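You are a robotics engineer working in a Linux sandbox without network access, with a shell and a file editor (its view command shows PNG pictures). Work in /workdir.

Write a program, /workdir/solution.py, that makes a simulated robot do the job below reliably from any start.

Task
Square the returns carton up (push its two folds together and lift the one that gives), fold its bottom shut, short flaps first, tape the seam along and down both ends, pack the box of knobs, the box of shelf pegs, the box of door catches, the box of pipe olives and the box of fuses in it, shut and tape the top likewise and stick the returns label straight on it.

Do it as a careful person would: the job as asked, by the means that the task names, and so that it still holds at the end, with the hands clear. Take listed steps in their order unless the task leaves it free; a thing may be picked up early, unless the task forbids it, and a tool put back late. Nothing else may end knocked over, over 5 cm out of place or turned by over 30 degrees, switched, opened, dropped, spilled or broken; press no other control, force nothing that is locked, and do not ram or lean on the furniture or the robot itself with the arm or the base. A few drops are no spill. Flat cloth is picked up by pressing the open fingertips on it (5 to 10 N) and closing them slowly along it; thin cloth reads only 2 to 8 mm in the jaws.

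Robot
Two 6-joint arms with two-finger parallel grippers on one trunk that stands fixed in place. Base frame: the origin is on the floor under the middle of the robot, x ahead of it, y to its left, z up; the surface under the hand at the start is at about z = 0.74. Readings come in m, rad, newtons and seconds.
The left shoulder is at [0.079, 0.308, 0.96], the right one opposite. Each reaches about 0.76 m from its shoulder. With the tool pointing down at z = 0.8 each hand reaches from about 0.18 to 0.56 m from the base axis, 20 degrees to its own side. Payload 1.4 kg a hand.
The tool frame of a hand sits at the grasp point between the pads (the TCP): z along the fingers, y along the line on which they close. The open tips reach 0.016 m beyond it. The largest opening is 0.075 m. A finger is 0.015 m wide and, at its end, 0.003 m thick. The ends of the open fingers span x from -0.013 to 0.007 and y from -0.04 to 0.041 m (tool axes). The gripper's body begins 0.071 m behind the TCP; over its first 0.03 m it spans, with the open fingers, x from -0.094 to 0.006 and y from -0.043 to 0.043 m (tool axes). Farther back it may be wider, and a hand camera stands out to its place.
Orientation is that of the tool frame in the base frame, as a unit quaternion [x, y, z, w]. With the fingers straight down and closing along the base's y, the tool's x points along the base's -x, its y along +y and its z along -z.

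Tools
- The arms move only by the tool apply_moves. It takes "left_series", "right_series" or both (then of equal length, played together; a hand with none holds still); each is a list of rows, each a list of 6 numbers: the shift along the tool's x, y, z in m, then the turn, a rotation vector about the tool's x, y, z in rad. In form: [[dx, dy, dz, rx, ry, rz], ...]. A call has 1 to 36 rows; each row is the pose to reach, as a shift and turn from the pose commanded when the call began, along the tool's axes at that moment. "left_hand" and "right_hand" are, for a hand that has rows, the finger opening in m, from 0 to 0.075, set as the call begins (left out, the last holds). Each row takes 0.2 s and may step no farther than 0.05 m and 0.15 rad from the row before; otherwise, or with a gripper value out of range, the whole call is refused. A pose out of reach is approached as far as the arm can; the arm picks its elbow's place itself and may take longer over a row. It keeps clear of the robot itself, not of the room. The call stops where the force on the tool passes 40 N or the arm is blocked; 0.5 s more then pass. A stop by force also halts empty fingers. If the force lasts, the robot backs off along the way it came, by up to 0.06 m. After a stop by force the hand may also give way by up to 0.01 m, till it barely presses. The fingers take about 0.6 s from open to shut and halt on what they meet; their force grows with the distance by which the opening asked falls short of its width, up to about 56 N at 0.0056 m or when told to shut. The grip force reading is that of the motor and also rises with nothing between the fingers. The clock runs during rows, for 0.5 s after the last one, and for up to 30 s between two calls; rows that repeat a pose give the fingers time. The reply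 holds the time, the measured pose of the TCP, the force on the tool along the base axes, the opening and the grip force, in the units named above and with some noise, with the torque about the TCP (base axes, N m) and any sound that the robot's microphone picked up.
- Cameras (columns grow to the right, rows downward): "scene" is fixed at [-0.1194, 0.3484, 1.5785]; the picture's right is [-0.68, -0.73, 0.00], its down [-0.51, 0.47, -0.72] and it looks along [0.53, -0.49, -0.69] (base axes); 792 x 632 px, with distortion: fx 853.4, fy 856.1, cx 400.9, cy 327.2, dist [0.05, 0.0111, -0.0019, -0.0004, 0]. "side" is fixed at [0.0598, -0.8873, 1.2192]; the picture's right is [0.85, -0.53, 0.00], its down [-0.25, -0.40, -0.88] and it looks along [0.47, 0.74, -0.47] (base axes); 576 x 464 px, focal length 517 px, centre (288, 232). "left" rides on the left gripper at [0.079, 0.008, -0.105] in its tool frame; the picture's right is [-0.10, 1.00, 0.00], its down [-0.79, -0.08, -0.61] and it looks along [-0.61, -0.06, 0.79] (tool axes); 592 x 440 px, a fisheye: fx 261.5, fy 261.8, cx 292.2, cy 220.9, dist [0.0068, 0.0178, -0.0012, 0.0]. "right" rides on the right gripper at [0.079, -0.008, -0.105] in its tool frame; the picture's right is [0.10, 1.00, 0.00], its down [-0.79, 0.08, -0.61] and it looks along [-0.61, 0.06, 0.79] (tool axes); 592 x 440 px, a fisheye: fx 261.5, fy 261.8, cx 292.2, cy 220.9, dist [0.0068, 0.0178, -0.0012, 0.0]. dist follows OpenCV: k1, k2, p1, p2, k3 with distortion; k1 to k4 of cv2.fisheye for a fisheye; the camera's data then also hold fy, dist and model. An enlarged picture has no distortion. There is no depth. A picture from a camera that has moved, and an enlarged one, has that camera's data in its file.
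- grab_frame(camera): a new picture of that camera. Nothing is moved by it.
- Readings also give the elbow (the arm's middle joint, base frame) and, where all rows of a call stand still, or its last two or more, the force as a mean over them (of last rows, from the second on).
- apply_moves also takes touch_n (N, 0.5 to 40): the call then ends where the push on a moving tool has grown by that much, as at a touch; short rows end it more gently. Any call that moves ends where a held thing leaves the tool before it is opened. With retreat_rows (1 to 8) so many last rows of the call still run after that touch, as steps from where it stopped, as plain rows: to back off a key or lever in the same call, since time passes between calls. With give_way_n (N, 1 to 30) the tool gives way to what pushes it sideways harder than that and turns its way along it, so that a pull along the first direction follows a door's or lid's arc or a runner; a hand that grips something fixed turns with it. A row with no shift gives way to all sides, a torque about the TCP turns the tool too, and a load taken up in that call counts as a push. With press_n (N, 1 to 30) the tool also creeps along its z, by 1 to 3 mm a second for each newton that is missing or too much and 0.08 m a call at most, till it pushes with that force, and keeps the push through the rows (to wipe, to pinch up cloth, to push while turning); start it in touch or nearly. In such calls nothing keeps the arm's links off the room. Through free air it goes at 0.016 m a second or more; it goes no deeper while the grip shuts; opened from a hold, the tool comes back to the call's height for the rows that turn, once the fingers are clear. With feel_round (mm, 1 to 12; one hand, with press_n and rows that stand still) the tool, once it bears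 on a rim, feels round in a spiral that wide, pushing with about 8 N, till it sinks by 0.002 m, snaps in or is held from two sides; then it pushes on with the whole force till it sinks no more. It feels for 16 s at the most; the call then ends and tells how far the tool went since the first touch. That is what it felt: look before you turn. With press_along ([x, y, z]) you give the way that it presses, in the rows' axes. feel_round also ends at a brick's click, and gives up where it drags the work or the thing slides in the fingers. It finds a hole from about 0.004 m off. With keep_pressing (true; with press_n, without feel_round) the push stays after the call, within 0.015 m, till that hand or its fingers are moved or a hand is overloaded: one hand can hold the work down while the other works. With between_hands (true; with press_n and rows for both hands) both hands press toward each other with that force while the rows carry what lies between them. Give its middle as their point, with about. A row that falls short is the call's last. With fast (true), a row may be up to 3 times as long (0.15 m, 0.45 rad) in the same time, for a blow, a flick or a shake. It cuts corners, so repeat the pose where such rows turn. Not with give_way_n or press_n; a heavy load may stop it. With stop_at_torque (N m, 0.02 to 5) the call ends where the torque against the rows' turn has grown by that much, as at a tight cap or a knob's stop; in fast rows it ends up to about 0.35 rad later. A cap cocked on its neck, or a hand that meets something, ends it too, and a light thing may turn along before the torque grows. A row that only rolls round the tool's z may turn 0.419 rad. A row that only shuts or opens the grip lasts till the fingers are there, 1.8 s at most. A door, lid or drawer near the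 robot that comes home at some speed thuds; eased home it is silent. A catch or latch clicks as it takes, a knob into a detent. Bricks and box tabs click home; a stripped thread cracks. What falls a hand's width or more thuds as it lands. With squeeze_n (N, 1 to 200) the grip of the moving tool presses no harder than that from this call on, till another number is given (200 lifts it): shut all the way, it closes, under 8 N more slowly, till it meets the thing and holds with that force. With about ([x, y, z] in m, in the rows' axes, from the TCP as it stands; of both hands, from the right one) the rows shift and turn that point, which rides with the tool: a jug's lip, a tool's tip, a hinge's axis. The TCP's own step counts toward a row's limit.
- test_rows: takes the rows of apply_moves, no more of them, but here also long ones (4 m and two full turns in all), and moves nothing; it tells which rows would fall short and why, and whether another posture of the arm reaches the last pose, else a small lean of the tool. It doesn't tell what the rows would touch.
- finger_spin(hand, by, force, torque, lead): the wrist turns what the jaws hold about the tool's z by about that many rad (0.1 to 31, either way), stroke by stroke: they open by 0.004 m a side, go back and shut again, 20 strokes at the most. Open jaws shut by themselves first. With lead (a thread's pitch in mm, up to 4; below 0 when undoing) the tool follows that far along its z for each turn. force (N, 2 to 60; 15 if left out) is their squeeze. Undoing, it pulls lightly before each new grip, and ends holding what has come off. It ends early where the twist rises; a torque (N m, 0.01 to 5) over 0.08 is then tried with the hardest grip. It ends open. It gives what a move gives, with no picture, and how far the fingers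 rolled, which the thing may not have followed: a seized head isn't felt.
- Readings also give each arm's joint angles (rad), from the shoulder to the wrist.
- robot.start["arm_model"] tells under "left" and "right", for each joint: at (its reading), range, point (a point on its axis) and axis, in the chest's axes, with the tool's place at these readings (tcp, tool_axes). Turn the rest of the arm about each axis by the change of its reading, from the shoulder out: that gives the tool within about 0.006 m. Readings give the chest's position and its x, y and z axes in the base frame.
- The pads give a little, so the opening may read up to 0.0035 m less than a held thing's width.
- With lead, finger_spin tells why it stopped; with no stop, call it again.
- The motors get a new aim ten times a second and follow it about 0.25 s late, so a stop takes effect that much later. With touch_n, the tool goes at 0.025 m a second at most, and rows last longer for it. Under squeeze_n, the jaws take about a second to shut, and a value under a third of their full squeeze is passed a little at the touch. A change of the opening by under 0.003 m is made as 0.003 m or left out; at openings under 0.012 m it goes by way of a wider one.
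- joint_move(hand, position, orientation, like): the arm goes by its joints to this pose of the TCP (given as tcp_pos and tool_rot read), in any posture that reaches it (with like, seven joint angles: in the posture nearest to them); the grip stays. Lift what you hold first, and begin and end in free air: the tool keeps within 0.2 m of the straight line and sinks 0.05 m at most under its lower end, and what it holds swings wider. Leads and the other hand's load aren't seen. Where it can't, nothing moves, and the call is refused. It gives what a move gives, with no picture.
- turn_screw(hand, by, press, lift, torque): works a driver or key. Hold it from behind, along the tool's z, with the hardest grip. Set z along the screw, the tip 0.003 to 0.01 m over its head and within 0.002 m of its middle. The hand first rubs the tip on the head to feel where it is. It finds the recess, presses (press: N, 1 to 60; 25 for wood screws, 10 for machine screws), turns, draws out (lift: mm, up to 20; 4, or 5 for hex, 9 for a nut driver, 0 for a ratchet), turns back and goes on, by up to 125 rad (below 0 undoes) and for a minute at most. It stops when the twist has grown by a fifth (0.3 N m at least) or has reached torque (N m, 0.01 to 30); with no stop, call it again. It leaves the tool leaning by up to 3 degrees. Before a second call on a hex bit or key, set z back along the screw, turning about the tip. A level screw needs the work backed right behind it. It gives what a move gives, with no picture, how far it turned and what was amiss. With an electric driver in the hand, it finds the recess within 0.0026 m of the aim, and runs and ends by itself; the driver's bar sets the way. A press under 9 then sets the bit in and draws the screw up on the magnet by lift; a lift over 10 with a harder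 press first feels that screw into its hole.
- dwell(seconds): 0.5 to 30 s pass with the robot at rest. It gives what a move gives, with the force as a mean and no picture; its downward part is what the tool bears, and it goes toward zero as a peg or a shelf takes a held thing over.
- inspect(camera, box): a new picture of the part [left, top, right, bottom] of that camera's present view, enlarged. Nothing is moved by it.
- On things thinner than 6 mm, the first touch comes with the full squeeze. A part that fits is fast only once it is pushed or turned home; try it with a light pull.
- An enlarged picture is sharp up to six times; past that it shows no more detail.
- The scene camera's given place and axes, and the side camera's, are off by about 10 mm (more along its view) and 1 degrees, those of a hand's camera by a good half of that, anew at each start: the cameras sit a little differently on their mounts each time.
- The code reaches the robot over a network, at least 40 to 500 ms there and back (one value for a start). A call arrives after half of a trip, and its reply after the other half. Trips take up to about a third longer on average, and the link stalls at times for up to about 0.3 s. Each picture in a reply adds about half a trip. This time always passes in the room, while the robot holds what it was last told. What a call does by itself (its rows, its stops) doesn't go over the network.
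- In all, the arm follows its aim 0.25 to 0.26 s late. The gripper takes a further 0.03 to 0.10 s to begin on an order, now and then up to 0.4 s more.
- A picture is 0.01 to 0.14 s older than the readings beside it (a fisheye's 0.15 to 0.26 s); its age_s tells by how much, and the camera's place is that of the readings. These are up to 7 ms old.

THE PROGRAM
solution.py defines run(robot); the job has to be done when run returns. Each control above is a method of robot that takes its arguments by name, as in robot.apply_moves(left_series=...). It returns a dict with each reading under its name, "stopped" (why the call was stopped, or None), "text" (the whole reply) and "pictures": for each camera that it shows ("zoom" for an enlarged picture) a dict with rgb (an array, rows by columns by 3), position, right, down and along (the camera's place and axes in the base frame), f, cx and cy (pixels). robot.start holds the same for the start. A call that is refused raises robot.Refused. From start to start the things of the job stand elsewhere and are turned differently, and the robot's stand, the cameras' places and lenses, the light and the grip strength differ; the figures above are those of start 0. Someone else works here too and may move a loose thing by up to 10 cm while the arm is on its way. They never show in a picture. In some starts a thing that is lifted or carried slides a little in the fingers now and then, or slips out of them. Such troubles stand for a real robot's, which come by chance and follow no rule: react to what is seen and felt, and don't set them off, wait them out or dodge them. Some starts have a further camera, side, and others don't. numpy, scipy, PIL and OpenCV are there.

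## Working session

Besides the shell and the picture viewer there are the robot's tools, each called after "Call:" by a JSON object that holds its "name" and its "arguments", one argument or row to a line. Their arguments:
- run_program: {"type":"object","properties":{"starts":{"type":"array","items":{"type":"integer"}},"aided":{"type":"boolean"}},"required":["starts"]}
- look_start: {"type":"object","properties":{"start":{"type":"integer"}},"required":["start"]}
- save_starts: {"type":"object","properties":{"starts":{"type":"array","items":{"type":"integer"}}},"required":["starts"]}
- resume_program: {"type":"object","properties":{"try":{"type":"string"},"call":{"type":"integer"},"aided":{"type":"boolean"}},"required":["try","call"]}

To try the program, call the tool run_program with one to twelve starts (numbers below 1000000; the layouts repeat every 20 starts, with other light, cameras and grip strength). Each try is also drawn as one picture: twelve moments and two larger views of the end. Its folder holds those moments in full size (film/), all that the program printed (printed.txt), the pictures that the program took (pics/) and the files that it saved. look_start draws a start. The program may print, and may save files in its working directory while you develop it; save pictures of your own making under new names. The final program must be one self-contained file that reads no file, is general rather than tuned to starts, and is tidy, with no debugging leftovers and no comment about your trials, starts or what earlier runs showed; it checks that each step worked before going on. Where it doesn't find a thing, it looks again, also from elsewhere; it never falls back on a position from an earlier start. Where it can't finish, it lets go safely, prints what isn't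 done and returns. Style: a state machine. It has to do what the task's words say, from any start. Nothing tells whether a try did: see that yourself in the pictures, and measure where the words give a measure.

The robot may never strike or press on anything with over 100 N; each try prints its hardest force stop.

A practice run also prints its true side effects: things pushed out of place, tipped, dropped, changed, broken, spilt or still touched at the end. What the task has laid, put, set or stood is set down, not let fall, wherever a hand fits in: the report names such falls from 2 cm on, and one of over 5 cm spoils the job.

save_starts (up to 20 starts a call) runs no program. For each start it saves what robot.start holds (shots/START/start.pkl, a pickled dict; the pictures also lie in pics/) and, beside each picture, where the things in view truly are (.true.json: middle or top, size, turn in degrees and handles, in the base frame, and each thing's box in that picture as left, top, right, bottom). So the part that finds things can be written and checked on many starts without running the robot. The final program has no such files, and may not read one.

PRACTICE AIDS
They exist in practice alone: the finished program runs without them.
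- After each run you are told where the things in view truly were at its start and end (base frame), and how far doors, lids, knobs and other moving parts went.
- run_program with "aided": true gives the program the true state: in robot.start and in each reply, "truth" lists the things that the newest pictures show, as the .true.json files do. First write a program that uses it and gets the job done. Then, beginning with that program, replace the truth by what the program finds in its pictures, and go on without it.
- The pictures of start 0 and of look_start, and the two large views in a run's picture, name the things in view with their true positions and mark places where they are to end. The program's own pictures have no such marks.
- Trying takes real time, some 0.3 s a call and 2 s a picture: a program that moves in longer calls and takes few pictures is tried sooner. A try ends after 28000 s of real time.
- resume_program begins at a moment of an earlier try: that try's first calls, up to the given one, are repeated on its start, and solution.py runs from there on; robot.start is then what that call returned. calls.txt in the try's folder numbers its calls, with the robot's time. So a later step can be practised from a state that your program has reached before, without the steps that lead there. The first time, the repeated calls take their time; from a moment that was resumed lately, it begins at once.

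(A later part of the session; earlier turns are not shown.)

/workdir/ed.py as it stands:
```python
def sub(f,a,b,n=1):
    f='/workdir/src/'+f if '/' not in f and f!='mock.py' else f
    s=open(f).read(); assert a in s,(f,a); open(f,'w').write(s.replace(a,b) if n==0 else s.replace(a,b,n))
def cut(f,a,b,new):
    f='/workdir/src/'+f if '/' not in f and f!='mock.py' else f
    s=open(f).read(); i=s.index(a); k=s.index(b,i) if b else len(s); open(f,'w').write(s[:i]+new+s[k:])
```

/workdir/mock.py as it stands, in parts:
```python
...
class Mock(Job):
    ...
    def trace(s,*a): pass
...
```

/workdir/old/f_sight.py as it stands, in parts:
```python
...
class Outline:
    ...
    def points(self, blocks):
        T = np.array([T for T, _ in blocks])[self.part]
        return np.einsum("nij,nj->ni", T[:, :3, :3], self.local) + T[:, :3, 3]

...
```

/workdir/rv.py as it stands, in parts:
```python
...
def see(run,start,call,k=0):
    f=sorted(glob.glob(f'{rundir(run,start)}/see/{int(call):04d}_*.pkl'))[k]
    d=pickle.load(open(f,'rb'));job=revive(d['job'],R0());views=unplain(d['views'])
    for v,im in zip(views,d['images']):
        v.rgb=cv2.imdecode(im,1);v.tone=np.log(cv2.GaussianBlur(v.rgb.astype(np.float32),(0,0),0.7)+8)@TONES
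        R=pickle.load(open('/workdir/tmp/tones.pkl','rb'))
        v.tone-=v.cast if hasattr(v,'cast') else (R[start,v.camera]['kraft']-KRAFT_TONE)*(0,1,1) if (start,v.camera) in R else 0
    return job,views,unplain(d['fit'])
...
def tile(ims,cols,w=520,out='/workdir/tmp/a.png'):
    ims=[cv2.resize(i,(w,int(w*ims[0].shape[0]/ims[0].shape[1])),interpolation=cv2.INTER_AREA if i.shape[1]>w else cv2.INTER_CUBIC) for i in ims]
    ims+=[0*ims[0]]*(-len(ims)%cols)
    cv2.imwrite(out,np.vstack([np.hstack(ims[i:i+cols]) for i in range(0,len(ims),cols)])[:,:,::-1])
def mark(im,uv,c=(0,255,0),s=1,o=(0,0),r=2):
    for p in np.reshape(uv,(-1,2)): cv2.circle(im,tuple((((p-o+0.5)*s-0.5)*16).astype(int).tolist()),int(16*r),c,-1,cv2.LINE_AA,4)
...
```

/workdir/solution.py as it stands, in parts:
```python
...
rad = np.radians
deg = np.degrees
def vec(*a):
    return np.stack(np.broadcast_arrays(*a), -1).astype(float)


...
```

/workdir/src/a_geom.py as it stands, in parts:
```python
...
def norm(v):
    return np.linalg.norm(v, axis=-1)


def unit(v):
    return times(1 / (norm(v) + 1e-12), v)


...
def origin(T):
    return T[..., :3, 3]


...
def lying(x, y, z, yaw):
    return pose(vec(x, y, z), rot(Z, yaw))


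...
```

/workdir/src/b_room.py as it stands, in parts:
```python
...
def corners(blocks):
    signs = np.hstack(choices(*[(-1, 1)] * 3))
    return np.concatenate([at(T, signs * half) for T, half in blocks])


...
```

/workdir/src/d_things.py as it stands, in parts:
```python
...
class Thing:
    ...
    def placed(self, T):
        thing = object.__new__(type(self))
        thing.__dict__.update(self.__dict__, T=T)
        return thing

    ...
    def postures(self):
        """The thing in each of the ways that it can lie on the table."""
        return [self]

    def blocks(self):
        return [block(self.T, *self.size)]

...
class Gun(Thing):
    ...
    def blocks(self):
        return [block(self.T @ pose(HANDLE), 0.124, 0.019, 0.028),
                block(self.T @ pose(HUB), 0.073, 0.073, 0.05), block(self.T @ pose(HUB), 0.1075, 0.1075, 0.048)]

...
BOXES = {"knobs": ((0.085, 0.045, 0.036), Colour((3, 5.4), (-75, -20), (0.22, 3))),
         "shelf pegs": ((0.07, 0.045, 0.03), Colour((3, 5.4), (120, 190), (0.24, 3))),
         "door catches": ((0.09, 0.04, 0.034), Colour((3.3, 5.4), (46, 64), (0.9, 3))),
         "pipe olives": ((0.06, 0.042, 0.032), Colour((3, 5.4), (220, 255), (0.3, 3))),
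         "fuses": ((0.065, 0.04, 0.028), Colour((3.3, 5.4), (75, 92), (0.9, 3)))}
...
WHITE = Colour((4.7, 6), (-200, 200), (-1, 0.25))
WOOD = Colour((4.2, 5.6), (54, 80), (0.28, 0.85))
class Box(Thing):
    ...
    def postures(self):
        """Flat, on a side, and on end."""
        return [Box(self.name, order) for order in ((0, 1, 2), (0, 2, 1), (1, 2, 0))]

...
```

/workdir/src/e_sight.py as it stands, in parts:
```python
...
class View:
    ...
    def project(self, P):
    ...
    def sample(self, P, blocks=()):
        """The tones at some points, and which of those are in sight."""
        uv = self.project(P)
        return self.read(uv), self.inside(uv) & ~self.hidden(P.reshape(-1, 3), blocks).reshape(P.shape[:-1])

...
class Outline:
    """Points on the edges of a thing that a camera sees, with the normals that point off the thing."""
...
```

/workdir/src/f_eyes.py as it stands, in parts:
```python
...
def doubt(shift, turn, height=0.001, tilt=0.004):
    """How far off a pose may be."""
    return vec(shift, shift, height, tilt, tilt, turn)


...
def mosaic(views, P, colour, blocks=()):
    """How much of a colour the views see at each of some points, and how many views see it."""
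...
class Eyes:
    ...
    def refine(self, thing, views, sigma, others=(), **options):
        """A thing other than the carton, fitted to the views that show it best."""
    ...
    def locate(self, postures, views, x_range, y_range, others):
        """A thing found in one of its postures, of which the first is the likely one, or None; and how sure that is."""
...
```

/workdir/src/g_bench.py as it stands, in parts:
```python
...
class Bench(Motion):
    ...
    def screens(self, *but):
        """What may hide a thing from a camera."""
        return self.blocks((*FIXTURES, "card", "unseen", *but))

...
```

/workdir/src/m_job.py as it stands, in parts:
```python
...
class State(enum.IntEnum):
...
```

View /workdir/tmp/a.png

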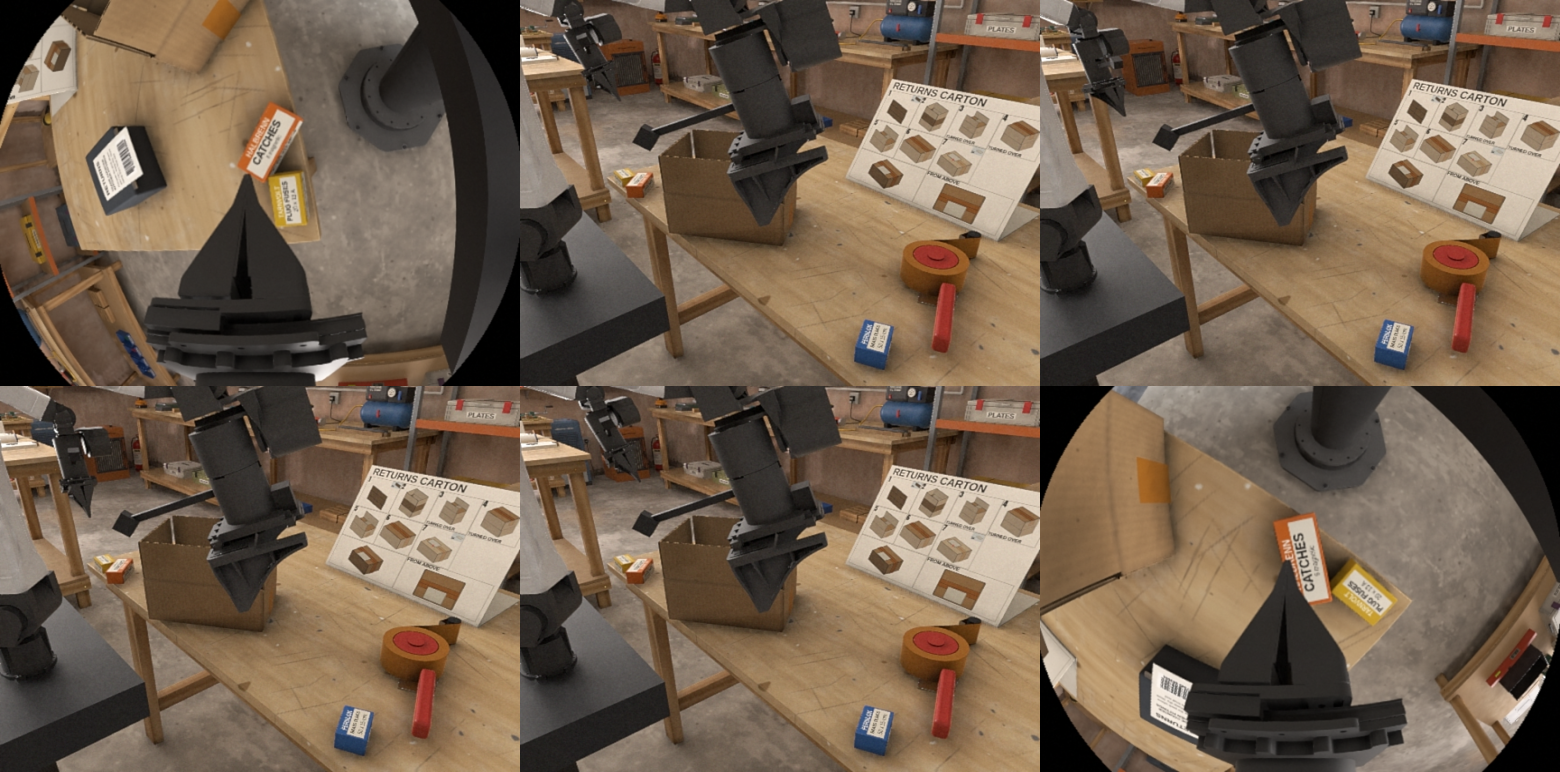

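```bash
cd /workdir && cat src/e_sight.py | sed -n '1,262p' | grep -v "^$" | head -240; sed -n '/^class Box/,/^class Gun/p' src/d_things.py | head -70
```

```text
# ----------------------------------------------------------------------------
# Pictures, and the outlines of things in them.
# ----------------------------------------------------------------------------
TONES = np.array([[1 / 3, 1, 0.5], [1 / 3, -1, 0.5], [1 / 3, 0, -1]], np.float32)
EDGES = [(a, b, sa, sb) for a, b in ((0, 1), (1, 2), (0, 2)) for sa in (-1, 1) for sb in (-1, 1)]
def screened(eye, P, blocks, slack=0.003):
    """Which points lie behind one of some blocks, as seen from an eye or from one eye each."""
    far = norm(P - eye)
    out = np.zeros(far.shape, bool)
    for T, half in blocks:
        start, way = (eye - origin(T)) @ T[:3, :3], unit(P - eye) @ T[:3, :3] + 1e-12
        a, b = (-half - start) / way, (half - start) / way
        enter, leave = np.minimum(a, b).max(-1), np.maximum(a, b).min(-1)
        out |= (enter + 2e-4 < leave) & (enter > 0) & (enter < far - slack)
    return out
def behind(eye, P, middles, radii):
    """Which points lie behind one of some balls, as an eye sees them."""
    to = middles - eye
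    ahead = to @ unit(P - eye).T
    return ((ahead > 0) & (ahead < norm(P - eye)) & (ahead ** 2 > (dot(to, to) - radii ** 2)[..., None])).any(-2)
class View:
    """A picture and its camera. Its tones are brightness, redness and yellowness, as logarithms; the last two
    give a colour's hue and strength."""
    def __init__(self, picture, camera):
        self.camera = camera
        R = np.column_stack([picture[key] for key in ("right", "down", "along")])
        self.T = self.given = pose(picture["position"], Rotation.from_matrix(R).as_matrix())
        self.f = vec(picture["f"], picture.get("fy", picture["f"]))
        self.centre = vec(picture["cx"], picture["cy"])
        self.fisheye = picture.get("model") == "fisheye"
        self.dist = np.array(picture.get("dist", np.zeros(5)), float)
        self.size = vec(*picture["rgb"].shape[1::-1])
        self.tone = np.log(cv2.GaussianBlur(picture["rgb"].astype(np.float32), (0, 0), 0.7) + 8) @ TONES
        self.screen = NO_BALLS
        self.rgb = picture["rgb"]  # DEV
    def project(self, P):
        x, y, z = np.moveaxis((P - origin(self.T)) @ self.T[:3, :3], -1, 0)
        k = self.dist
        if self.fisheye:
            r = np.hypot(x, y) + 1e-12
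            t = np.arctan2(r, z)
            s = t * (1 + t * t * (k[0] + t * t * (k[1] + t * t * (k[2] + t * t * k[3])))) / r
            a, b = x * s, y * s
        else:
            a, b = x / np.maximum(z, 1e-3), y / np.maximum(z, 1e-3)
            r2 = np.minimum(a * a + b * b, 1.5)
            s = 1 + r2 * (k[0] + r2 * (k[1] + r2 * k[4]))
            a, b = a * s + 2 * k[2] * a * b + k[3] * (r2 + 2 * a * a), b * s + k[2] * (r2 + 2 * b * b) + 2 * k[3] * a * b
        return np.stack([a, b], -1) * self.f + self.centre
    def inside(self, uv, margin=3):
        ok = (uv > margin).all(-1) & (uv < self.size - 1 - margin).all(-1)
        if self.fisheye:
            ok &= norm(uv - self.centre) < self.size[0] / 2 - 8 - margin
        return ok
    def read(self, uv):
        """The tones at some places."""
        flat = np.ascontiguousarray(uv.reshape(-1, 2), np.float32)
        rows = np.resize(flat, (len(flat) // 1000 + 1, 1000, 2))
        out = cv2.remap(self.tone, rows, None, cv2.INTER_LINEAR, borderMode=cv2.BORDER_REPLICATE)
        return out.reshape(-1, 3)[:len(flat)].reshape(*uv.shape[:-1], 3)
    def hidden(self, P, blocks=()):
        """Which points lie behind the robot or behind one of some blocks."""
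        return behind(origin(self.T), P, self.screen[:, :3], self.screen[:, 3]) | screened(origin(self.T), P, blocks)
    def sample(self, P, blocks=()):
        """The tones at some points, and which of those are in sight."""
        uv = self.project(P)
        return self.read(uv), self.inside(uv) & ~self.hidden(P.reshape(-1, 3), blocks).reshape(P.shape[:-1])
    def ridges(self, reach):
        """For eight directions, how much more of an edge lies within some pixels of each place than is usual there."""
        smooth = cv2.GaussianBlur(self.tone, (0, 0), 1.0)
        gx, gy = (cv2.Sobel(smooth, cv2.CV_32F, k, 1 - k) / 8 for k in (1, 0))
        xx, xy, yy = (cv2.GaussianBlur(dot(a, b), (0, 0), 1.5) for a, b in ((gx, gx), (gx, gy), (gy, gy)))
        out = []
        for angle in np.arange(8) * math.pi / 4:
            across = np.maximum(0, (xx - yy) * math.cos(angle) + 2 * xy * math.sin(angle) - 0.6 * (xx + yy))
            near = cv2.dilate(across / (0.4 * (xx + yy) + 1e-4), np.ones((2 * reach + 1,) * 2))
            out.append(near - cv2.blur(near, (8 * reach + 1,) * 2))
        return np.array(out)
def rim(half, eye, step):
    """Points of a drum's rim on the end that faces an eye, with the ways along the rim and into the drum."""
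    out = heading(np.linspace(0, 2 * math.pi, max(12, int(6.3 * half[0] / step)), endpoint=False))
    return out * half[0] + Z * half[2] * np.sign(eye[2]), np.cross(Z, out), -out
def contour(half, eye, step, seamless):
    """Points of a block's outline as an eye sees it, with the ways along the outline and into the block."""
    found = []
    for a, b, sa, sb in EDGES:
        c = 3 - a - b
        n = int(2 * half[c] / step + 0.3)
        if (sa * eye[a] > half[a]) != (sb * eye[b] > half[b]) and half[c] > 0.004 \
                and not seamless[2 * a + (sa > 0)] and not seamless[2 * b + (sb > 0)]:
            edge = np.zeros((3, n, 3))
            edge[0, :, a], edge[0, :, b], edge[1, :, c] = sa * half[a], sb * half[b], 1
            edge[2] = -edge[0] / math.hypot(half[a], half[b])
            edge[0, :, c] = ((np.arange(n) + 0.5) * 2 / max(n, 1) - 1) * half[c]
            found.append(edge)
    return np.concatenate(found + [np.zeros((3, 0, 3))], 1)
class Outline:
    """Points on the edges of a thing that a camera sees, with the normals that point off the thing."""
    def __init__(self, view, thing, others=(), spacing=9):
        blocks, seamless, found = thing.blocks(), thing.seamless(), []
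        for i, (T, half) in enumerate(blocks):
            eye = (origin(view.T) - origin(T)) @ T[:3, :3]
            step = min(max(0.004, spacing * norm(eye) / min(view.f[0], 1000)), half.max() / 3)
            found.append(rim(half, eye, step) if i in thing.round else contour(half, eye, step, seamless[i]))
        part = np.concatenate([np.full(len(edges[0]), i) for i, edges in enumerate(found)])
        local, ahead, inward = (np.concatenate(v) for v in zip(*found))
        T = np.array([T for T, _ in blocks])[part]
        P = at(T, local)
        uv = view.project(P)
        normal = unit(view.project(P + 1e-3 * along(T, ahead)) - uv)[:, ::-1] * (1, -1)
        normal = times(-np.sign(dot(view.project(P + 1e-3 * along(T, inward)) - uv, normal) + 1e-12), normal)
        solid = [b for i, b in enumerate(blocks) if i not in thing.round]
        keep = view.inside(uv) & ~view.hidden(P, [*solid, *others])
        self.view, self.thing = view, thing
        self.part, self.local, self.P, self.uv, self.normal = (v[keep] for v in (part, local, P, uv, normal))
        self.scale = view.f[0] / norm(self.P - origin(view.T))
        self.blur = np.hypot(0.6, 0.0008 * self.scale)
    def slopes(self, changes):
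        """How many pixels each point moves off the thing as the camera is nudged, and as the thing's parts change."""
        g = columns(*(dot(self.view.project(self.P + 1e-5 * e) - self.uv, self.normal) / 1e-5 for e in (X, Y, Z)))
        camera = -np.hstack([g, np.cross(self.P - origin(self.view.T), g)])
        return camera, dot(at(changes[:, self.part], self.local), g).T
    def steps(self, reach):
        """For each point, the likeliest steps in the picture across its edge: how far off they lie and their weights."""
        pitch = np.maximum(0.7, 0.0005 * self.scale)
        n = int(np.clip(np.max(reach / pitch, initial=0), 6, 90)) + 6
        across = np.arange(-n, n + 1) * pitch[:, None]
        line = self.uv[:, None] + across[..., None] * self.normal[:, None]
        tangent = self.normal[:, ::-1] * (1, -1) * pitch[:, None]
        tones = np.mean([self.view.read(line + k * tangent[:, None]) for k in (-5, -2.5, 0, 2.5, 5)], 0)
        slope = norm(ndimage.gaussian_filter1d(tones, 1.1, axis=1, order=1) * (1, 1.5, 1.5))
        low, mid, high = slope[:, 5:-7], slope[:, 6:-6], slope[:, 7:-5]
        place = across[:, 6:-6] + pitch[:, None] * np.clip((high - low) / (2 * (2 * mid - low - high) + 1e-9), -0.5, 0.5)
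        beside = ndimage.uniform_filter1d(tones, 3, axis=1)
        weight = (mid > low) & (mid >= high) & self.view.inside(line[:, 6:-6])
        weight = weight * mid ** 2 / (mid ** 2 + 0.014 ** 2)
        weight = weight * self.thing.likeness(beside[:, 2:-10], beside[:, 10:-2], self.part[:, None])
        best = np.argsort(-weight, axis=1)[:, :6]
        return np.take_along_axis(place, best, 1), np.take_along_axis(weight, best, 1)
    def tones(self):
        """For each point, the tones on the way from it to the thing's middle, and the one just outside it."""
        inward = self.view.project(origin(self.thing.T)) - self.uv
        inner = self.view.read(self.uv[:, None] + inward[:, None] * vec(0.12, 0.25, 0.45, 0.7)[:, None])
        return inner, self.view.read(self.uv + times(2 + 0.003 * self.scale, self.normal))
    def met(self, slack=1.0):
        """How well each point lies on a step in the picture."""
        place, weight = self.steps(3 * slack * self.blur)
        return (weight * np.exp(-0.5 * (place / (1.3 * slack * self.blur[:, None])) ** 2)).max(1)
def evidence(met):
    """How much some points of an outline speak for it (above zero) or against it."""
    return float(np.log((met + 0.1) / 0.35).sum())
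def consensus(J, place, weight, blur, mean, cov, starts):
    """The change that brings most points of an outline onto steps in the pictures, from several first guesses.
    Also gives what the pictures tell of that change, as an information matrix."""
    values, vectors = np.linalg.eigh(cov)
    root = (vectors * np.sqrt(np.maximum(values, 0)))[:, values > 1e-12]
    A, base = J @ root, J @ mean
    n = root.shape[1]
    z = np.random.default_rng(0).normal(size=(starts, n)) * np.linspace(0.3, 1.5, starts)[:, None]
    z[0] = np.linalg.lstsq(root, -mean, rcond=None)[0]
    spread = norm(A) * (0.5 if starts > 1 else 0)
    pairs = (A[:, :, None] * A[:, None, :]).reshape(len(A), n * n)
    for width in (1, 0.7, 0.5, 0.35, 0.25, 0.17, 0.1, 0.05, 0, 0, 0, 0):
        sigma = np.hypot(1.3 * blur, width * spread)
        off = (place - (z @ A.T + base)[..., None]) / sigma[:, None]
        met = weight * np.exp(-0.5 * np.minimum(off * off, 50))
        share = met / (met.sum(2, keepdims=True) + 0.08)
        trust = 0.25 * share.sum(2) / sigma ** 2
        aim = dot(share, place) / (share.sum(2) + 1e-9) - base
        z = np.linalg.solve((trust @ pairs).reshape(-1, n, n) + np.eye(n), ((trust * aim) @ A)[..., None])[..., 0]
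        if width == 0.17 and starts > 24:
            z = z[np.argsort(0.5 * dot(z, z) - 0.25 * np.log(1 + met.max(2) / 0.08).sum(1))[:starts // 2]]
    k = int(np.argmax(0.25 * np.log(1 + met.max(2) / 0.08).sum(1) - 0.5 * dot(z, z)))
    return mean + root @ z[k], (J.T * trust[k]) @ J
class Fit:
    """A thing fitted to its outlines in some views. The covariance is that of six nudges for each view's camera
    and then of the thing's own changes."""
    def __init__(self, views, thing, cov, others=(), starts=(40, 8, 1), first=None):
        cameras, n = [view.T for view in views], 6 * len(views)
        self.change = np.zeros(len(cov)) if first is None else np.concatenate([np.zeros(n), first])
        for count, share in zip(starts + (0,), (1, 0.4, 0.1, 0)[-len(starts) - 1:]):
            self.thing = thing.moved(self.change[n:])
            for i, view in enumerate(views):
                view.T = nudged(cameras[i], self.change[6 * i:])
            outlines = [Outline(view, self.thing, others) for view in views]
            if not count:
                break
            parts = np.array([[T for T, _ in thing.moved(self.change[n:] + 1e-5 * e).blocks()]
                              for e in np.eye(len(cov) - n + 1, len(cov) - n)])
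            rows = []
            for i, outline in enumerate(outlines):
                J = np.zeros((len(outline.uv), len(cov)))
                J[:, 6 * i:6 * i + 6], J[:, n:] = outline.slopes((parts[:-1] - parts[-1]) / 1e-5)
                rows.append((J, *outline.steps(3 * share * np.sqrt(dot(J @ cov, J))), outline.blur))
            step, self.information = consensus(*map(np.concatenate, zip(*rows)), -self.change, cov, count)
            self.change = self.change + step
        self.met = [outline.met() for outline in outlines]
        self.part = np.concatenate([outline.part for outline in outlines])
        self.count = len(self.part)
        self.share = float((np.concatenate(self.met) > 0.3).sum() / max(self.count, 1))
        self.outlines = outlines
        self.merit = thing.merit(self) if self.count >= 12 else 0.0
        self.evidence = evidence(np.concatenate(self.met))
        self.cameras = [view.T for view in views]
        for view, T in zip(views, cameras):
            view.T = T
def search(views, thing, reach, turns, count=5):
    """The likeliest few places for a thing within some reach of where it is, turned about the vertical."""
    line = np.arange(-reach, reach + 1e-6, 0.01)
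    shifts = np.hstack([*choices(line, line), np.zeros((len(line) ** 2, 1))])
    score = np.zeros((len(turns), len(shifts)))
    for view in views:
        ridges = view.ridges(int(np.clip(0.008 * view.f[0] / norm(origin(view.T) - origin(thing.T)), 3, 12)))
        screen, view.screen = view.screen, NO_BALLS
        for k, turn in enumerate(turns):
            outline = Outline(view, thing.placed(nudged(thing.T, vec(0, 0, 0, 0, 0, turn))), spacing=24)
            uv = view.project(outline.P + shifts[:, None])
            way = np.round(yaw_of(outline.normal) * 8 / math.pi).astype(int) % 8
            u, v = np.moveaxis(np.clip(uv, 0, view.size - 1).astype(int), -1, 0)
            score[k] += (ridges[way, v, u] * view.inside(uv)).sum(1)
        view.screen = screen
    cube = score.reshape(len(turns), len(line), len(line))
    peaks = np.flatnonzero(cube == ndimage.maximum_filter(cube, 3))
    best = zip(*np.unravel_index(peaks[np.argsort(-score.flat[peaks])[:count]], score.shape))
    return [thing.placed(nudged(thing.T, np.append(shifts[i], (0, 0, turns[k])))) for k, i in best]
class Box(Thing):
    """One of the small boxes: coloured, with white print."""
    weight, middle, squeeze, play = 1.0, NOWHERE, 15, 0.008

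    def __init__(self, name, order=(0, 1, 2)):
        size, colour = np.take(BOXES[name][0], order), BOXES[name][1]
        super().__init__(pose((0, 0, TABLE + size[2] / 2)), size, colour)
        self.name, self.faded = name, Colour(colour.bright, colour.hue, (0.8 * colour.strength[0], 3))

    def postures(self):
        """Flat, on a side, and on end."""
        return [Box(self.name, order) for order in ((0, 1, 2), (0, 2, 1), (1, 2, 0))]

    def balls(self):
        return np.array([(k * (self.size[0] / 2 - 0.017), 0, 0, 0.024) for k in (-1, 0, 1)])

    def surface(self, tones):
        return np.maximum(self.colour(tones), 0.6 * PRINT(tones))

    def likeness(self, inner, outer, part):
        return np.maximum(self.faded(inner), 0.7 * PRINT(inner)) * (1 - self.colour(outer)) * (1 - 0.7 * PRINT(outer))

    def merit(self, fit):
        """From afar its thin coloured border hardly shows, so the colours in and round its outline count too."""
        inner, outer = (np.concatenate(tones) for tones in zip(*(outline.tones() for outline in fit.outlines)))
        both = min(1, self.faded(inner).mean() / 0.1) * min(1, PRINT(inner).mean() / 0.1)
        return 0.7 * fit.share + 0.35 * both * (1 - 2 * self.colour(outer).mean())


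class Label(Thing):
    """The label on its feeder. Its x runs from the end that stands out to the end that sticks."""

    def __init__(self):
        super().__init__(pose((0, 0, TABLE + 0.075)), (0.114, 0.076, 0.0004), WHITE)

    def bounds(self):
        return [self.blocks()[0], block(self.T @ pose((0.026, 0, -0.038)), 0.106, 0.12, 0.074)]


LABEL_BITE = vec(-0.04, 0, 0)


class HeldLabel(Label):
    """The label in the fingers, as three leaves that droop one after the other."""

    def __init__(self, T, bends=rad([13, 6])):
        super().__init__()
        self.T, self.bends, self.colour = T, bends, PRINT

    def moved(self, by):
        return HeldLabel(nudged(self.T @ pose(LABEL_BITE), by) @ pose(-LABEL_BITE), self.bends + by[6:])

    def blocks(self):
        third = self.size[0] / 3
        leaves = [self.T @ pose(-third * X)]
        for bend in self.bends:
            leaves.append(leaves[-1] @ pose(third / 2 * X, rot(Y, bend)) @ pose(third / 2 * X))
        return [block(T, third, *self.size[1:]) for T in leaves]

    def seamless(self):
        out = np.zeros((3, 6), bool)
        out[1:, 0] = out[:2, 1] = True
        return out

    def flattened(self):
        """Its pose, if it is lowered onto something level with the fingers where they are."""
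        R = rot(Z, yaw_of(axis(self.T, 1)) - math.pi / 2)
        return pose(at(self.T, LABEL_BITE), R) @ pose(-LABEL_BITE)
```

```bash
cd /workdir && grep -n "^BOXES" -A8 src/d_things.py; sed -n '/^class Colour/,/^KRAFT/p' src/d_things.py | head -40; sed -n '/^def mosaic/,/^def /p' src/f_eyes.py; cat > tmp/v2.py <<'E'
from rv import *
job,views,fit=see('065',206,618)
job.state=State.PACK
th=job.things['door catches']; print(origin(th.T),th.size,job.table, {n:origin(t.T).round(3) for n,t in job.things.items()})
job.room.pop('door catches',None)
others=job.screens()
true=th.placed(lying(0.365,0.126,0.757,rad(-132)))
f=job.eyes.refine(true,views,doubt(0.006,0.12),others,starts=(16,4)); print(f.share,f.merit,f.count,origin(f.thing.T))
ims=[]
for v in views:
    im=v.rgb.copy(); O=Outline(v,true,others,spacing=4); print(v.camera,len(O.uv), v.sample(corners(true.blocks()),others)[1].mean(), v.sample(corners(true.blocks()),[])[1].mean(), getattr(v,'cast',None))
    mark(im,v.project(corners(true.blocks())),r=1)
    c=np.clip(v.project(origin(true.T)).astype(int),70,v.size.astype(int)-70)
    ims.append(im[c[1]-70:c[1]+70,c[0]-70:c[0]+70]); ims.append((np.repeat(th.colour(v.tone)[...,None],3,-1)*255).astype(np.uint8)[c[1]-70:c[1]+70,c[0]-70:c[0]+70])
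    t=v.tone[c[1]-70:c[1]+70,c[0]-70:c[0]+70].reshape(-1,3); t=t[t[:,1]>0.6]
    if len(t): print(len(t),np.percentile(deg(np.arctan2(t[:,2],t[:,1])),[10,50,90]),np.percentile(np.hypot(t[:,1],t[:,2]),[10,50,90]))
tile(ims,6,260)
E
./py tmp/v2.py
```

```text
199:BOXES = {"knobs": ((0.085, 0.045, 0.036), Colour((3, 5.4), (-75, -20), (0.22, 3))),
200-         "shelf pegs": ((0.07, 0.045, 0.03), Colour((3, 5.4), (120, 190), (0.24, 3))),
201-         "door catches": ((0.09, 0.04, 0.034), Colour((3.3, 5.4), (46, 64), (0.9, 3))),
202-         "pipe olives": ((0.06, 0.042, 0.032), Colour((3, 5.4), (220, 255), (0.3, 3))),
203-         "fuses": ((0.065, 0.04, 0.028), Colour((3.3, 5.4), (75, 92), (0.9, 3)))}
204-PRINT = Colour((3.9, 6), (-200, 200), (-1, 0.24))
205-WHITE = Colour((4.7, 6), (-200, 200), (-1, 0.25))
206-WOOD = Colour((4.2, 5.6), (54, 80), (0.28, 0.85))
207-
class Colour:
    def __init__(self, bright, hue, strength):
        self.bright, self.hue, self.strength = bright, hue, strength

    def __call__(self, tones):
        """How well some tones fit, from 0 to 1."""
        def within(value, low, high, soft):
            return np.clip(np.minimum(value - low, high - value) / soft + 0.5, 0, 1)

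        bright, red, yellow = np.moveaxis(tones, -1, 0)
        half = (self.hue[1] - self.hue[0]) / 2
        hue = wrap(deg(np.arctan2(yellow, red)) - self.hue[0] - half, 360)
        return (within(bright, *self.bright, 0.3) * within(hue, -half - 4, half + 4, 8)
                * within(np.hypot(red, yellow), *self.strength, 0.1))


class Thing:
    """Something made of blocks, with most of its colour round its heart. The parts named in round are drums."""
    round = ()
    heart = NOWHERE
    period = math.pi

    def __init__(self, T, size, colour):
        self.T, self.size, self.colour = T, np.asarray(size), colour

    def placed(self, T):
        thing = object.__new__(type(self))
        thing.__dict__.update(self.__dict__, T=T)
        return thing

    def moved(self, by):
        return self.placed(nudged(self.T, by))

    def postures(self):
        """The thing in each of the ways that it can lie on the table."""
        return [self]

    def blocks(self):
        return [block(self.T, *self.size)]

def mosaic(views, P, colour, blocks=()):
    """How much of a colour the views see at each of some points, and how many views see it."""
    total, count = np.zeros((2, *P.shape[:-1]))
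    for view in views:
        tones, seen = view.sample(P, blocks)
        total, count = total + colour(tones) * seen, count + seen
    return total / (count + 0.2), count


class Eyes:
    def __init__(self, motion):
        self.motion, self.arms = motion, motion.arms
        self.errors = np.concatenate([ARM_USUAL, ARM_USUAL, np.zeros(12)])
        self.correct_arms()
        self.cov = block_diag(*map(arm_covariance, HANDS), *[np.diag(CAMERA_DOUBT ** 2)] * 2, np.zeros((15, 15)))
        self.carton, self.casts = None, {}
        pictures = motion.robot.start["pictures"]
        self.fixed = {name: self.view(pictures[name], name) for name in ("scene", "side") if name in pictures}
        if self.fixed.get("side") and getattr(motion.robot, "no_side", False): del self.fixed["side"]  # DEV

    def take(self, camera, P=None):
        """A new view; with some points, an enlarged one that holds them."""
        if P is None:
            reply = self.motion.robot.grab_frame(camera=camera)
        else:
            whole = self.aligned(self.fixed[camera])
            uv = whole.project(P)
            middle = np.clip((uv.min(0) + uv.max(0)) / 2, 0, whole.size)
            half = whole.size * np.clip((np.ptp(uv, axis=0) / whole.size).max() / 2 + 0.06, 0.1, 0.5)
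            middle = np.clip(middle, half, whole.size - half)
            reply = self.motion.robot.inspect(camera=camera, box=[int(v) for v in (*middle - half, *middle + half)])
        self.truth = {t["name"]: t for t in reply.get("truth", [])}  # DEV
        return self.view(next(iter(reply["pictures"].values())), camera)

    def view(self, picture, camera):
        view = View(picture, camera)
        view.tone -= self.casts.get(camera, 0)
        view.cast = self.casts.get(camera, 0)  # DEV
        view.arms = {hand: (arm.joints, arm.width, arm.held) for hand, arm in self.arms.items()}
        if camera in HANDS:
            view.mounted = inv(self.arms[camera].reported) @ view.given
        view.call = self.motion.calls()  # DEV
        return self.aligned(view)

    def balance(self, views):
        """Takes each camera's colour cast, as the flat carton shows it, out of these views and all later ones."""
        P = raised(level(self.carton.T, TABLE), 0.011) @ pose(ground((-0.18, 0.18), (-0.11, 0.11), 0, 0.01))
        for camera in {view.camera for view in views}:
            own = [view for view in views if view.camera == camera]
            tones = np.vstack([tones[seen] for tones, seen in (view.sample(origin(P)) for view in own)])
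            self.casts[camera] = (np.median(tones, 0) - KRAFT_TONE) * (0, 1, 1) if len(tones) > 100 else NOWHERE
            for view in own:
                view.tone -= self.casts[camera]
                view.cast = self.casts[camera]  # DEV

    @staticmethod
    def camera(view, errors):
        if view.camera in HANDS:
            return Linkage(view.camera, errors).camera(view.arms[view.camera][0], view.mounted)
        return nudged(view.given, errors)

    def aligned(self, view):
        """The view with its camera, and the robot in it, where they are now thought to have been."""
        view.T = self.camera(view, self.errors[SPAN[view.camera]])
        balls = {hand: np.column_stack(self.arms[hand].linkage.balls(*state)) for hand, state in view.arms.items()}
        view.screen = np.vstack([np.delete(b, CAMERA, 0) if hand == view.camera else b for hand, b in balls.items()])
        return view

    def expect(self, carton, sigma):
        """Says where the carton should be now, and how far off that may be."""
        self.carton = carton
        self.cov[CARTON], self.cov[:, CARTON] = 0, 0
        self.cov[CARTON, CARTON] = np.diag(sigma ** 2)
        self.motion.room["carton"] = carton.blocks()

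    def loosen(self, sigma):
        self.cov[CARTON, CARTON] += np.diag(sigma ** 2)

    def fit(self, views, others=(), **options):
        """The carton fitted to some views, without yet being believed."""
        M = np.zeros((6 * len(views) + 15, len(self.cov)))
        M[-15:, CARTON] = np.eye(15)
        play = np.zeros(len(M))
        for i, view in enumerate(map(self.aligned, views)):
            errors = self.errors[SPAN[view.camera]]
            moved = np.array([self.camera(view, errors + 1e-5 * e) for e in np.eye(len(errors))])
            M[6 * i:6 * i + 6, SPAN[view.camera]] = nudge_between(view.T, moved).T / 1e-5
            play[6 * i:6 * i + 6] = HAND_PLAY * (1 if view.camera in HANDS else 0.15)
        cov = M @ self.cov @ M.T + np.diag(play ** 2 + 1e-11)
        fit = Fit(views, self.carton, cov, others, **options)
        fit.M, fit.cov = M, cov
        return fit

    def believe(self, fit):
        spread = self.cov @ fit.M.T
        self.errors = self.errors + (spread @ np.linalg.solve(fit.cov, fit.change))[:CARTON.start]
        told = np.linalg.solve(np.eye(len(fit.cov)) + fit.information @ fit.cov, fit.information)
        self.cov -= spread @ (told + told.T) @ spread.T / 2
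        self.carton = fit.thing
        self.motion.room["carton"] = self.carton.blocks()
        self.correct_arms()

    def correct_arms(self):
        for hand, arm in self.arms.items():
            arm.linkage = Linkage(hand, self.errors[SPAN[hand]])

    def pin(self):
        """Lets the carton's present place and heading define the frame that everything is counted in."""
        known = CARTON.start + np.array([0, 1, 5])
        self.cov -= self.cov[:, known] @ np.linalg.solve(self.cov[np.ix_(known, known)], self.cov[known])

    def gains(self, hand, Q):
        """How much a look from each of some postures would tell of an arm's errors."""
        errors = self.errors[SPAN[hand]]
        moved = np.array([Linkage(hand, errors + 1e-5 * e).camera(Q) for e in np.eye(len(errors))])
        M = np.moveaxis(nudge_between(Linkage(hand, errors).camera(Q), moved) / 1e-5 / (2 * HAND_PLAY), 0, -1)
        return np.linalg.slogdet(np.eye(6) + M @ self.cov[SPAN[hand], SPAN[hand]] @ np.swapaxes(M, 1, 2))[1]

    def refine(self, thing, views, sigma, others=(), **options):
        """A thing other than the carton, fitted to the views that show it best."""
        P = corners(thing.blocks())
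        rays = np.array([origin(view.T) for view in views]) - P.mean(0)
        worth = np.array([view.sample(P, others)[1].mean() ** 3 * math.sqrt(view.f[0]) for view in views])
        worth *= (0.3 + np.abs(unit(rays)[:, 2])) / norm(rays)
        views = [views[i] for i in np.argsort(-worth)[:3] if worth[i] >= 0.4 * worth.max()]
        play = [HAND_PLAY * (0.4 if view.camera in HANDS else 1) for view in views]
        return Fit(views, thing, np.diag(np.concatenate([*play, sigma]) ** 2), others, **options)

    def candidates(self, thing, views, x_range, y_range, others):
        """Fits of a thing where its colour shows within some bounds, at its height and turned any way."""
        step, z = 0.005, origin(thing.T)[2]
        P = ground(x_range, y_range, z, step)
        shown = mosaic(views, P, thing.colour, others)[0]
        blobs = ndimage.gaussian_filter(shown, 0.018 / step) - ndimage.gaussian_filter(shown, 0.06 / step)
        peaks = np.flatnonzero((blobs == ndimage.maximum_filter(blobs, 13)) & (blobs > max(0.01, 0.3 * blobs.max())))
        centred = thing.placed(pose(-thing.heart))
        body = np.concatenate([at(T, np.hstack(choices(*[np.linspace(-0.9, 0.9, 6)] * 2, [0])) * half)
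                               for T, half in centred.blocks()[:2]])
        line = np.arange(-8, 9) * step
        dx, dy, yaw = choices(line, line, np.arange(0, thing.period, rad(10)))
        cells = np.moveaxis(at(lying(dx, dy, 0, yaw), body)[..., :2] / step + 50, -1, 0)
        fits = []
        for x, y, _ in P.reshape(-1, 3)[peaks[np.argsort(-blobs.flat[peaks])[:3]]]:
            patch = np.array([ground((x - 0.25, x + 0.25), (y - 0.25, y + 0.25), z + k * thing.size[2], step) for k in (-0.4, 0.4)])
            cover = ndimage.map_coordinates(mosaic(views, patch, thing.surface, others)[0].mean(0), cells, order=1).mean(1)
            for _ in range(4):
                k = int(np.argmax(cover))
                guess = thing.placed(lying(x + dx[k, 0], y + dy[k, 0], z, yaw[k, 0]) @ centred.T)
                fits.append(self.refine(guess, views, doubt(0.006, 0.12), others, starts=(16, 4)))
                cover[((np.hypot(dx - dx[k], dy - dy[k]) < 0.016) & (np.abs(wrap(yaw - yaw[k], thing.period)) < 0.4))[:, 0]] = 0
            if max(fit.merit for fit in fits) > 0.7:
                break
        return fits

    def locate(self, postures, views, x_range, y_range, others):
        """A thing found in one of its postures, of which the first is the likely one, or None; and how sure that is."""
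        best, merit = None, 0.46
        for thing in postures:
            fits = self.candidates(thing, views, x_range, y_range, others)
            if fits:
                guess = max(fits, key=lambda fit: (fit.merit - 0.3) * math.sqrt(fit.count)).thing
                fit = max((self.refine(guess.placed(guess.T @ pose(guess.heart, rot(Z, turn)) @ pose(-guess.heart)), views,
                                       doubt(0.004, 0.1), others, starts=(16, 1)) for turn in (0, -0.35, 0.35)),
                          key=lambda fit: fit.merit)
                if fit.merit > (merit + 0.04 if thing is postures[0] else max(merit + 0.08, 0.76)):
                    best, merit = thing.placed(level(fit.thing.T, origin(thing.T)[2])), fit.merit
                    self.last = fit  # DEV
            if merit > 0.88:
                break
        if not best: self.last = None  # DEV
        return best, merit
[0.37310877 0.07919957 0.757     ] [0.09  0.04  0.034] ((np.float64(0.3250000000000002), 0.9), (np.float64(-0.9150000000000291), np.float64(0.2649999999999708))) {'tape gun': array([ 0.713, -0.562,  0.769]), 'label': array([0.596, 0.098, 0.815]), 'knobs': array([ 0.495, -0.126,  0.764]), 'shelf pegs': array([ 0.453, -0.159,  0.761]), 'door catches': array([0.373, 0.079, 0.757]), 'pipe olives': array([ 0.381, -0.603,  0.756]), 'fuses': array([0.359, 0.195, 0.754])}
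0.5476190476190477 0.73333335 42 [0.36438011 0.12522888 0.75713247]
scene 3 0.125 0.125 [-0.          0.07256632  0.06437875]
side 32 0.875 1.0 [0.         0.02939411 0.04733581]
183 [57.70710831 59.49084854 60.70167618] [1.20427554 1.32178223 1.40194197]
left 51 0.625 0.75 [-0.          0.01669473  0.02561814]
158 [60.30805969 61.59194374 63.18315697] [1.23570818 1.32312751 1.44346389]
```

View /workdir/tmp/a.png

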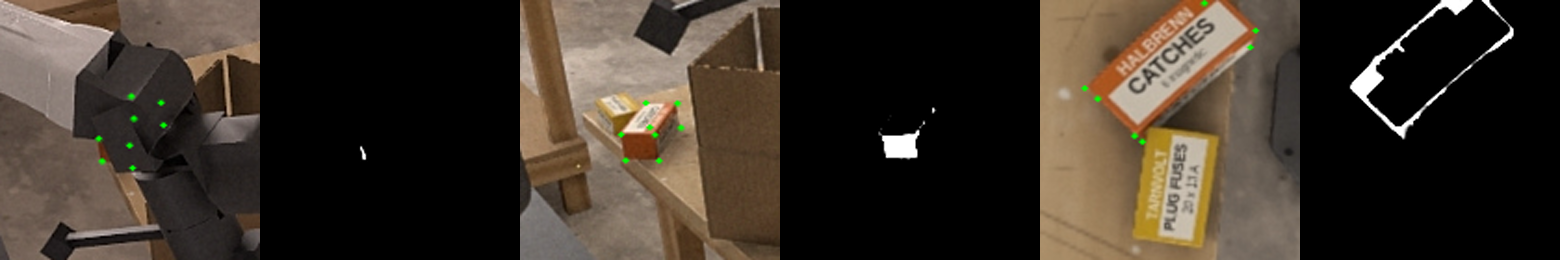

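```bash
cd /workdir && grep -n "mosaic(" src/*.py | cut -c1-200; ls runs/06[235]_*/see/*_find_*.pkl | wc -l; ls runs/06[235]_*/see/*_confirm_*.pkl | wc -l; cat > tmp/fl.py <<'E'
from rv import *
import re,time
from multiprocessing import Pool
cases=[]
for d in sorted(glob.glob('runs/06[35]_start*')):
    run,start=re.match(r'runs/(\d+)_start(\d+)',d).groups()
    for l in open(d+'/trace.txt'):
        m=re.match(r'\s*see (confirm|find) ([a-z ]+) \[(\d+)\].* m ([\d.]+) .*TRUE \[(.*)\] (\S+) (\S+)',l)
        if m and m.group(2) in BOXES and float(m.group(7))<5:
            cases.append((run,int(start),int(m.group(3)),m.group(2),np.array(eval(m.group(5))),float(m.group(6)),m.group(1)))
cases=[c for i,c in enumerate(cases) if c[-1]=='find' or i%int(os.environ.get('EVERY',4))==0]
def one(c):
    run,start,call,name,p,yaw,kind=c
    try: job,views,fit=see(run,start,call)
    except Exception as e: return None
    job.room.pop(name,None); th=job.things[name]
    mid=p+np.random.default_rng(call).uniform(-0.06,0.06,3)
    spans=[np.clip(mid[i]+vec(-0.15,0.15),*lim) for i,lim in enumerate(job.table)]
    found,merit=job.eyes.locate(th.postures()[:1],views,*spans,job.screens())
    err=norm((origin(found.T)-p)[:2]) if found else 9
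    return c,merit,err
with Pool(2) as P: R=[r for r in P.map(one,cases) if r]
for c,merit,err in R:
    if err>0.015 or merit<0.66: print(c[:4],c[-1],round(merit,2),round(err,3))
print(len(R),'ok',sum(e<0.015 and m>0.66 for _,m,e in R),'weak',sum(e<0.015 and m<=0.66 for _,m,e in R),'false',sum(e>=0.015 and m>0.66 for _,m,e in R))
E
time ./py tmp/fl.py
```

```text
src/f_eyes.py:39:def mosaic(views, P, colour, blocks=()):
src/f_eyes.py:171:        shown = mosaic(views, P, thing.colour, others)[0]
src/f_eyes.py:183:            cover = ndimage.map_coordinates(mosaic(views, patch, thing.surface, others)[0].mean(0), cells, order=1).mean(1)
src/h_survey.py:90:        wood = mosaic(views, P, WOOD)[0]
src/h_survey.py:96:        parts, count = ndimage.label((mosaic(views, P, WHITE)[0] > 0.55) & (P[..., 0] > middle[0] + 0.1)
52
778
('063', 146, 456, 'fuses') confirm 0.61 0.021
('065', 206, 618, 'door catches') find 0.46 9
('065', 206, 655, 'door catches') find 0.57 0.068
('065', 206, 659, 'door catches') find 0.46 9
('065', 206, 680, 'door catches') find 0.54 0.071
('065', 206, 684, 'door catches') find 0.5 0.062
97 ok 91 weak 0 false 0
real	0m27.840s
user	0m48.980s
sys	0m1.769s
```

```bash
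cd /workdir && cat > tmp/e1.py <<'E'
from ed import *
cut('f_eyes.py','def mosaic(','class Eyes','''def mosaic(views, P, colour, blocks=(), steep=0):
    """How much of a colour the views see at each of some points. With steep, views from above count for more."""
    total, count = np.zeros((2, *P.shape[:-1]))
    for view in views:
        tones, seen = view.sample(P, blocks)
        seen = seen * unit(origin(view.T) - P)[..., 2] ** steep
        total, count = total + colour(tones) * seen, count + seen
    return total / (count + 0.2)


''')
sub('f_eyes.py','shown = mosaic(views, P, thing.colour, others)[0]','shown = mosaic(views, P, thing.colour, others, 3)')
sub('f_eyes.py','mosaic(views, patch, thing.surface, others)[0].mean(0)','mosaic(views, patch, thing.surface, others, 3).mean(0)')
sub('h_survey.py','mosaic(views, P, WOOD)[0]','mosaic(views, P, WOOD)')
sub('h_survey.py','mosaic(views, P, WHITE)[0]','mosaic(views, P, WHITE)')
E
./py tmp/e1.py; EVERY=2 ./py tmp/fl.py; cat svall.sh; cat src/h_survey.py | sed -n 30,128p
```

```text
('063', 146, 456, 'fuses') confirm 0.6 0.021
('065', 181, 702, 'fuses') confirm 0.61 0.017
('065', 206, 671, 'door catches') confirm 0.46 9
('065', 206, 684, 'door catches') find 0.46 9
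182 ok 178 weak 0 false 0
#!/bin/bash
cd /workdir; (./py tmp/sv.py 41 42 43 46 48 > tmp/s_a.txt 2>&1 & ./py tmp/sv.py 51 52 54 55 58 > tmp/s_b.txt 2>&1; wait); cat tmp/s_a.txt tmp/s_b.txt
        self.find_table(views)
        self.find_things(views)

    def find_flat_carton(self):
        for attempt in range(2):
            view = self.eyes.take("scene")
            fits = []
            for guess in search([view], flat_carton(0.45, -0.25, -SHUT), 0.26, rad(np.arange(-49, 50, 3.5))):
                self.eyes.expect(guess, carton_doubt(0.03, 0.04, 0.003, dict.fromkeys(range(4), 0.01)))
                fits.append((self.eyes.fit([view], starts=(24, 4, 1)), guess))
            fit, guess = max(fits, key=lambda pair: pair[0].evidence)
            self.show("flat", [view], fit)  # DEV
            if fit.share > 0.65 and fit.count > 50:
                self.eyes.believe(fit)
                return view
            self.travel(PARKED)
        raise Trouble("the carton isn't seen")

    def learn_from(self, view, least=0.62):
        fit = self.eyes.fit([view], starts=(100, 10, 1))
        self.show("learn", [view], fit)  # DEV
        good = fit.count > 45 and fit.share > least
        if good:
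            self.eyes.believe(fit)
        return good

    def calibrate(self):
        """Looks at the carton from the postures that tell most of the arms' errors."""
        views, learnt = [], dict.fromkeys(HANDS, 0)
        for turn in range(9):
            goals = {}
            for hand in HANDS[::1 if turn % 2 else -1]:
                target = origin(self.carton.T) + 0.05 * SIDE[hand] * Y
                other = self.swept(OTHER[hand], goals[OTHER[hand]], OPEN) if goals else None
                goals[hand] = self.vantage(hand, target, other, (0.27, 0.35, 0.43), lambda Q, T: (
                    (0.5 if turn else 0.05) * self.eyes.gains(hand, Q)
                    + 20 * np.minimum(SIDE[hand] * (origin(T)[:, 1] - target[1]) - 0.02, 0)))
            self.travel(goals)
            self.robot.dwell(seconds=0.5)
            for hand in HANDS:
                views.append(self.eyes.take(hand))
                learnt[hand] += self.learn_from(views[-1], 0.62 if learnt[hand] > 1 else 0.74)
            if min(learnt.values()) >= 5:
                return views
        raise Trouble("the hands' cameras don't make out the carton")

    def overview(self, *targets):
        """A view of a point from each hand."""
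        left = self.vantage("left", targets[0], None, (0.34, 0.42), downward)
        right = self.vantage("right", targets[1], self.swept("left", left, OPEN), (0.34, 0.42), downward)
        self.travel({"left": left, "right": right})
        views = [self.eyes.take(hand) for hand in HANDS]
        for view in views:
            self.learn_from(view)
        return views

    def find_table(self, views):
        """Finds the table's front edge and its ends, and the card that stands on it."""
        P = ground(*WORK_AREA, TABLE, 0.005)
        xs, ys = P[:, 0, 0], P[0, :, 1]
        wood = mosaic(views, P, WOOD)
        middle = origin(self.carton.T)
        front = xs[np.argmax(rise(wood[:, np.abs(ys - middle[1]) < 0.45].mean(1)) * (xs < middle[0] - 0.02))]
        rises = rise(np.percentile(wood[(xs > front + 0.02) & (xs < front + 0.35)], 75, axis=0))
        left = ys[np.argmax((np.interp(ys - TABLE_WIDTH, ys, rises) - rises) * (ys > middle[1] + 0.35))]
        self.table = (front, 0.9), (left - TABLE_WIDTH, left)
        parts, count = ndimage.label((mosaic(views, P, WHITE) > 0.55) & (P[..., 0] > middle[0] + 0.1)
                                     & (np.abs(P[..., 1] - middle[1]) < 0.4))
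        card = parts == 1 + np.argmax(np.bincount(parts.ravel(), minlength=2)[1:])
        wide = np.flatnonzero(card.sum(0) > 2)
        if len(wide) > 20:
            x, y = xs[card[:, wide].argmax(0)], ys[wide]
            half = len(y) // 3
            slope = np.median((x[half:] - x[:-half]) / (y[half:] - y[:-half]))
            y = y[np.abs(x - slope * y - np.median(x - slope * y)) < 0.02][[0, -1]].mean(), np.median(x - slope * y)
            foot = lying(y[1] + slope * y[0], y[0], TABLE, -math.atan(slope))
            self.room["card"] = [block(foot @ pose(R=rot(Y, rad(12))) @ pose((0.1, 0, 0.16)), 0.2, 0.46, 0.36)]
            note("card", origin(foot).round(3), deg(-math.atan(slope)).round())  # DEV
        note("table", np.round(self.table, 3).tolist())  # DEV

    def find_things(self, views):
        middle, doubtful = origin(self.carton.T), []
        (front, back), (right, left) = self.table
        wanted = [(GUN, Gun(), (right, middle[1] - 0.1)), (LABEL, Label(), (middle[1] + 0.2, left))]
        for name, thing, across in wanted + [(name, Box(name), (middle[1], left)) for name in BOXES]:
            found, merit = self.eyes.locate([thing], views, (front, back), across, self.blocks((*FIXTURES, "carton")))
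            self.show("locate " + name, views, self.eyes.last)  # DEV
            self.things[name] = thing.placed(shifted(thing.T, vec(middle[0], np.mean(across), 0)))
            if found:
                self.enter(name, found)
            if merit < SURE:
                doubtful.append(name)
        for name in doubtful:
            self.find(name)

    def enter(self, name, thing):
        if name == LABEL and axis(thing.T, 0)[0] < 0:
            thing = thing.placed(thing.T @ pose(R=rot(Z, math.pi)))
        super().enter(name, thing)
```

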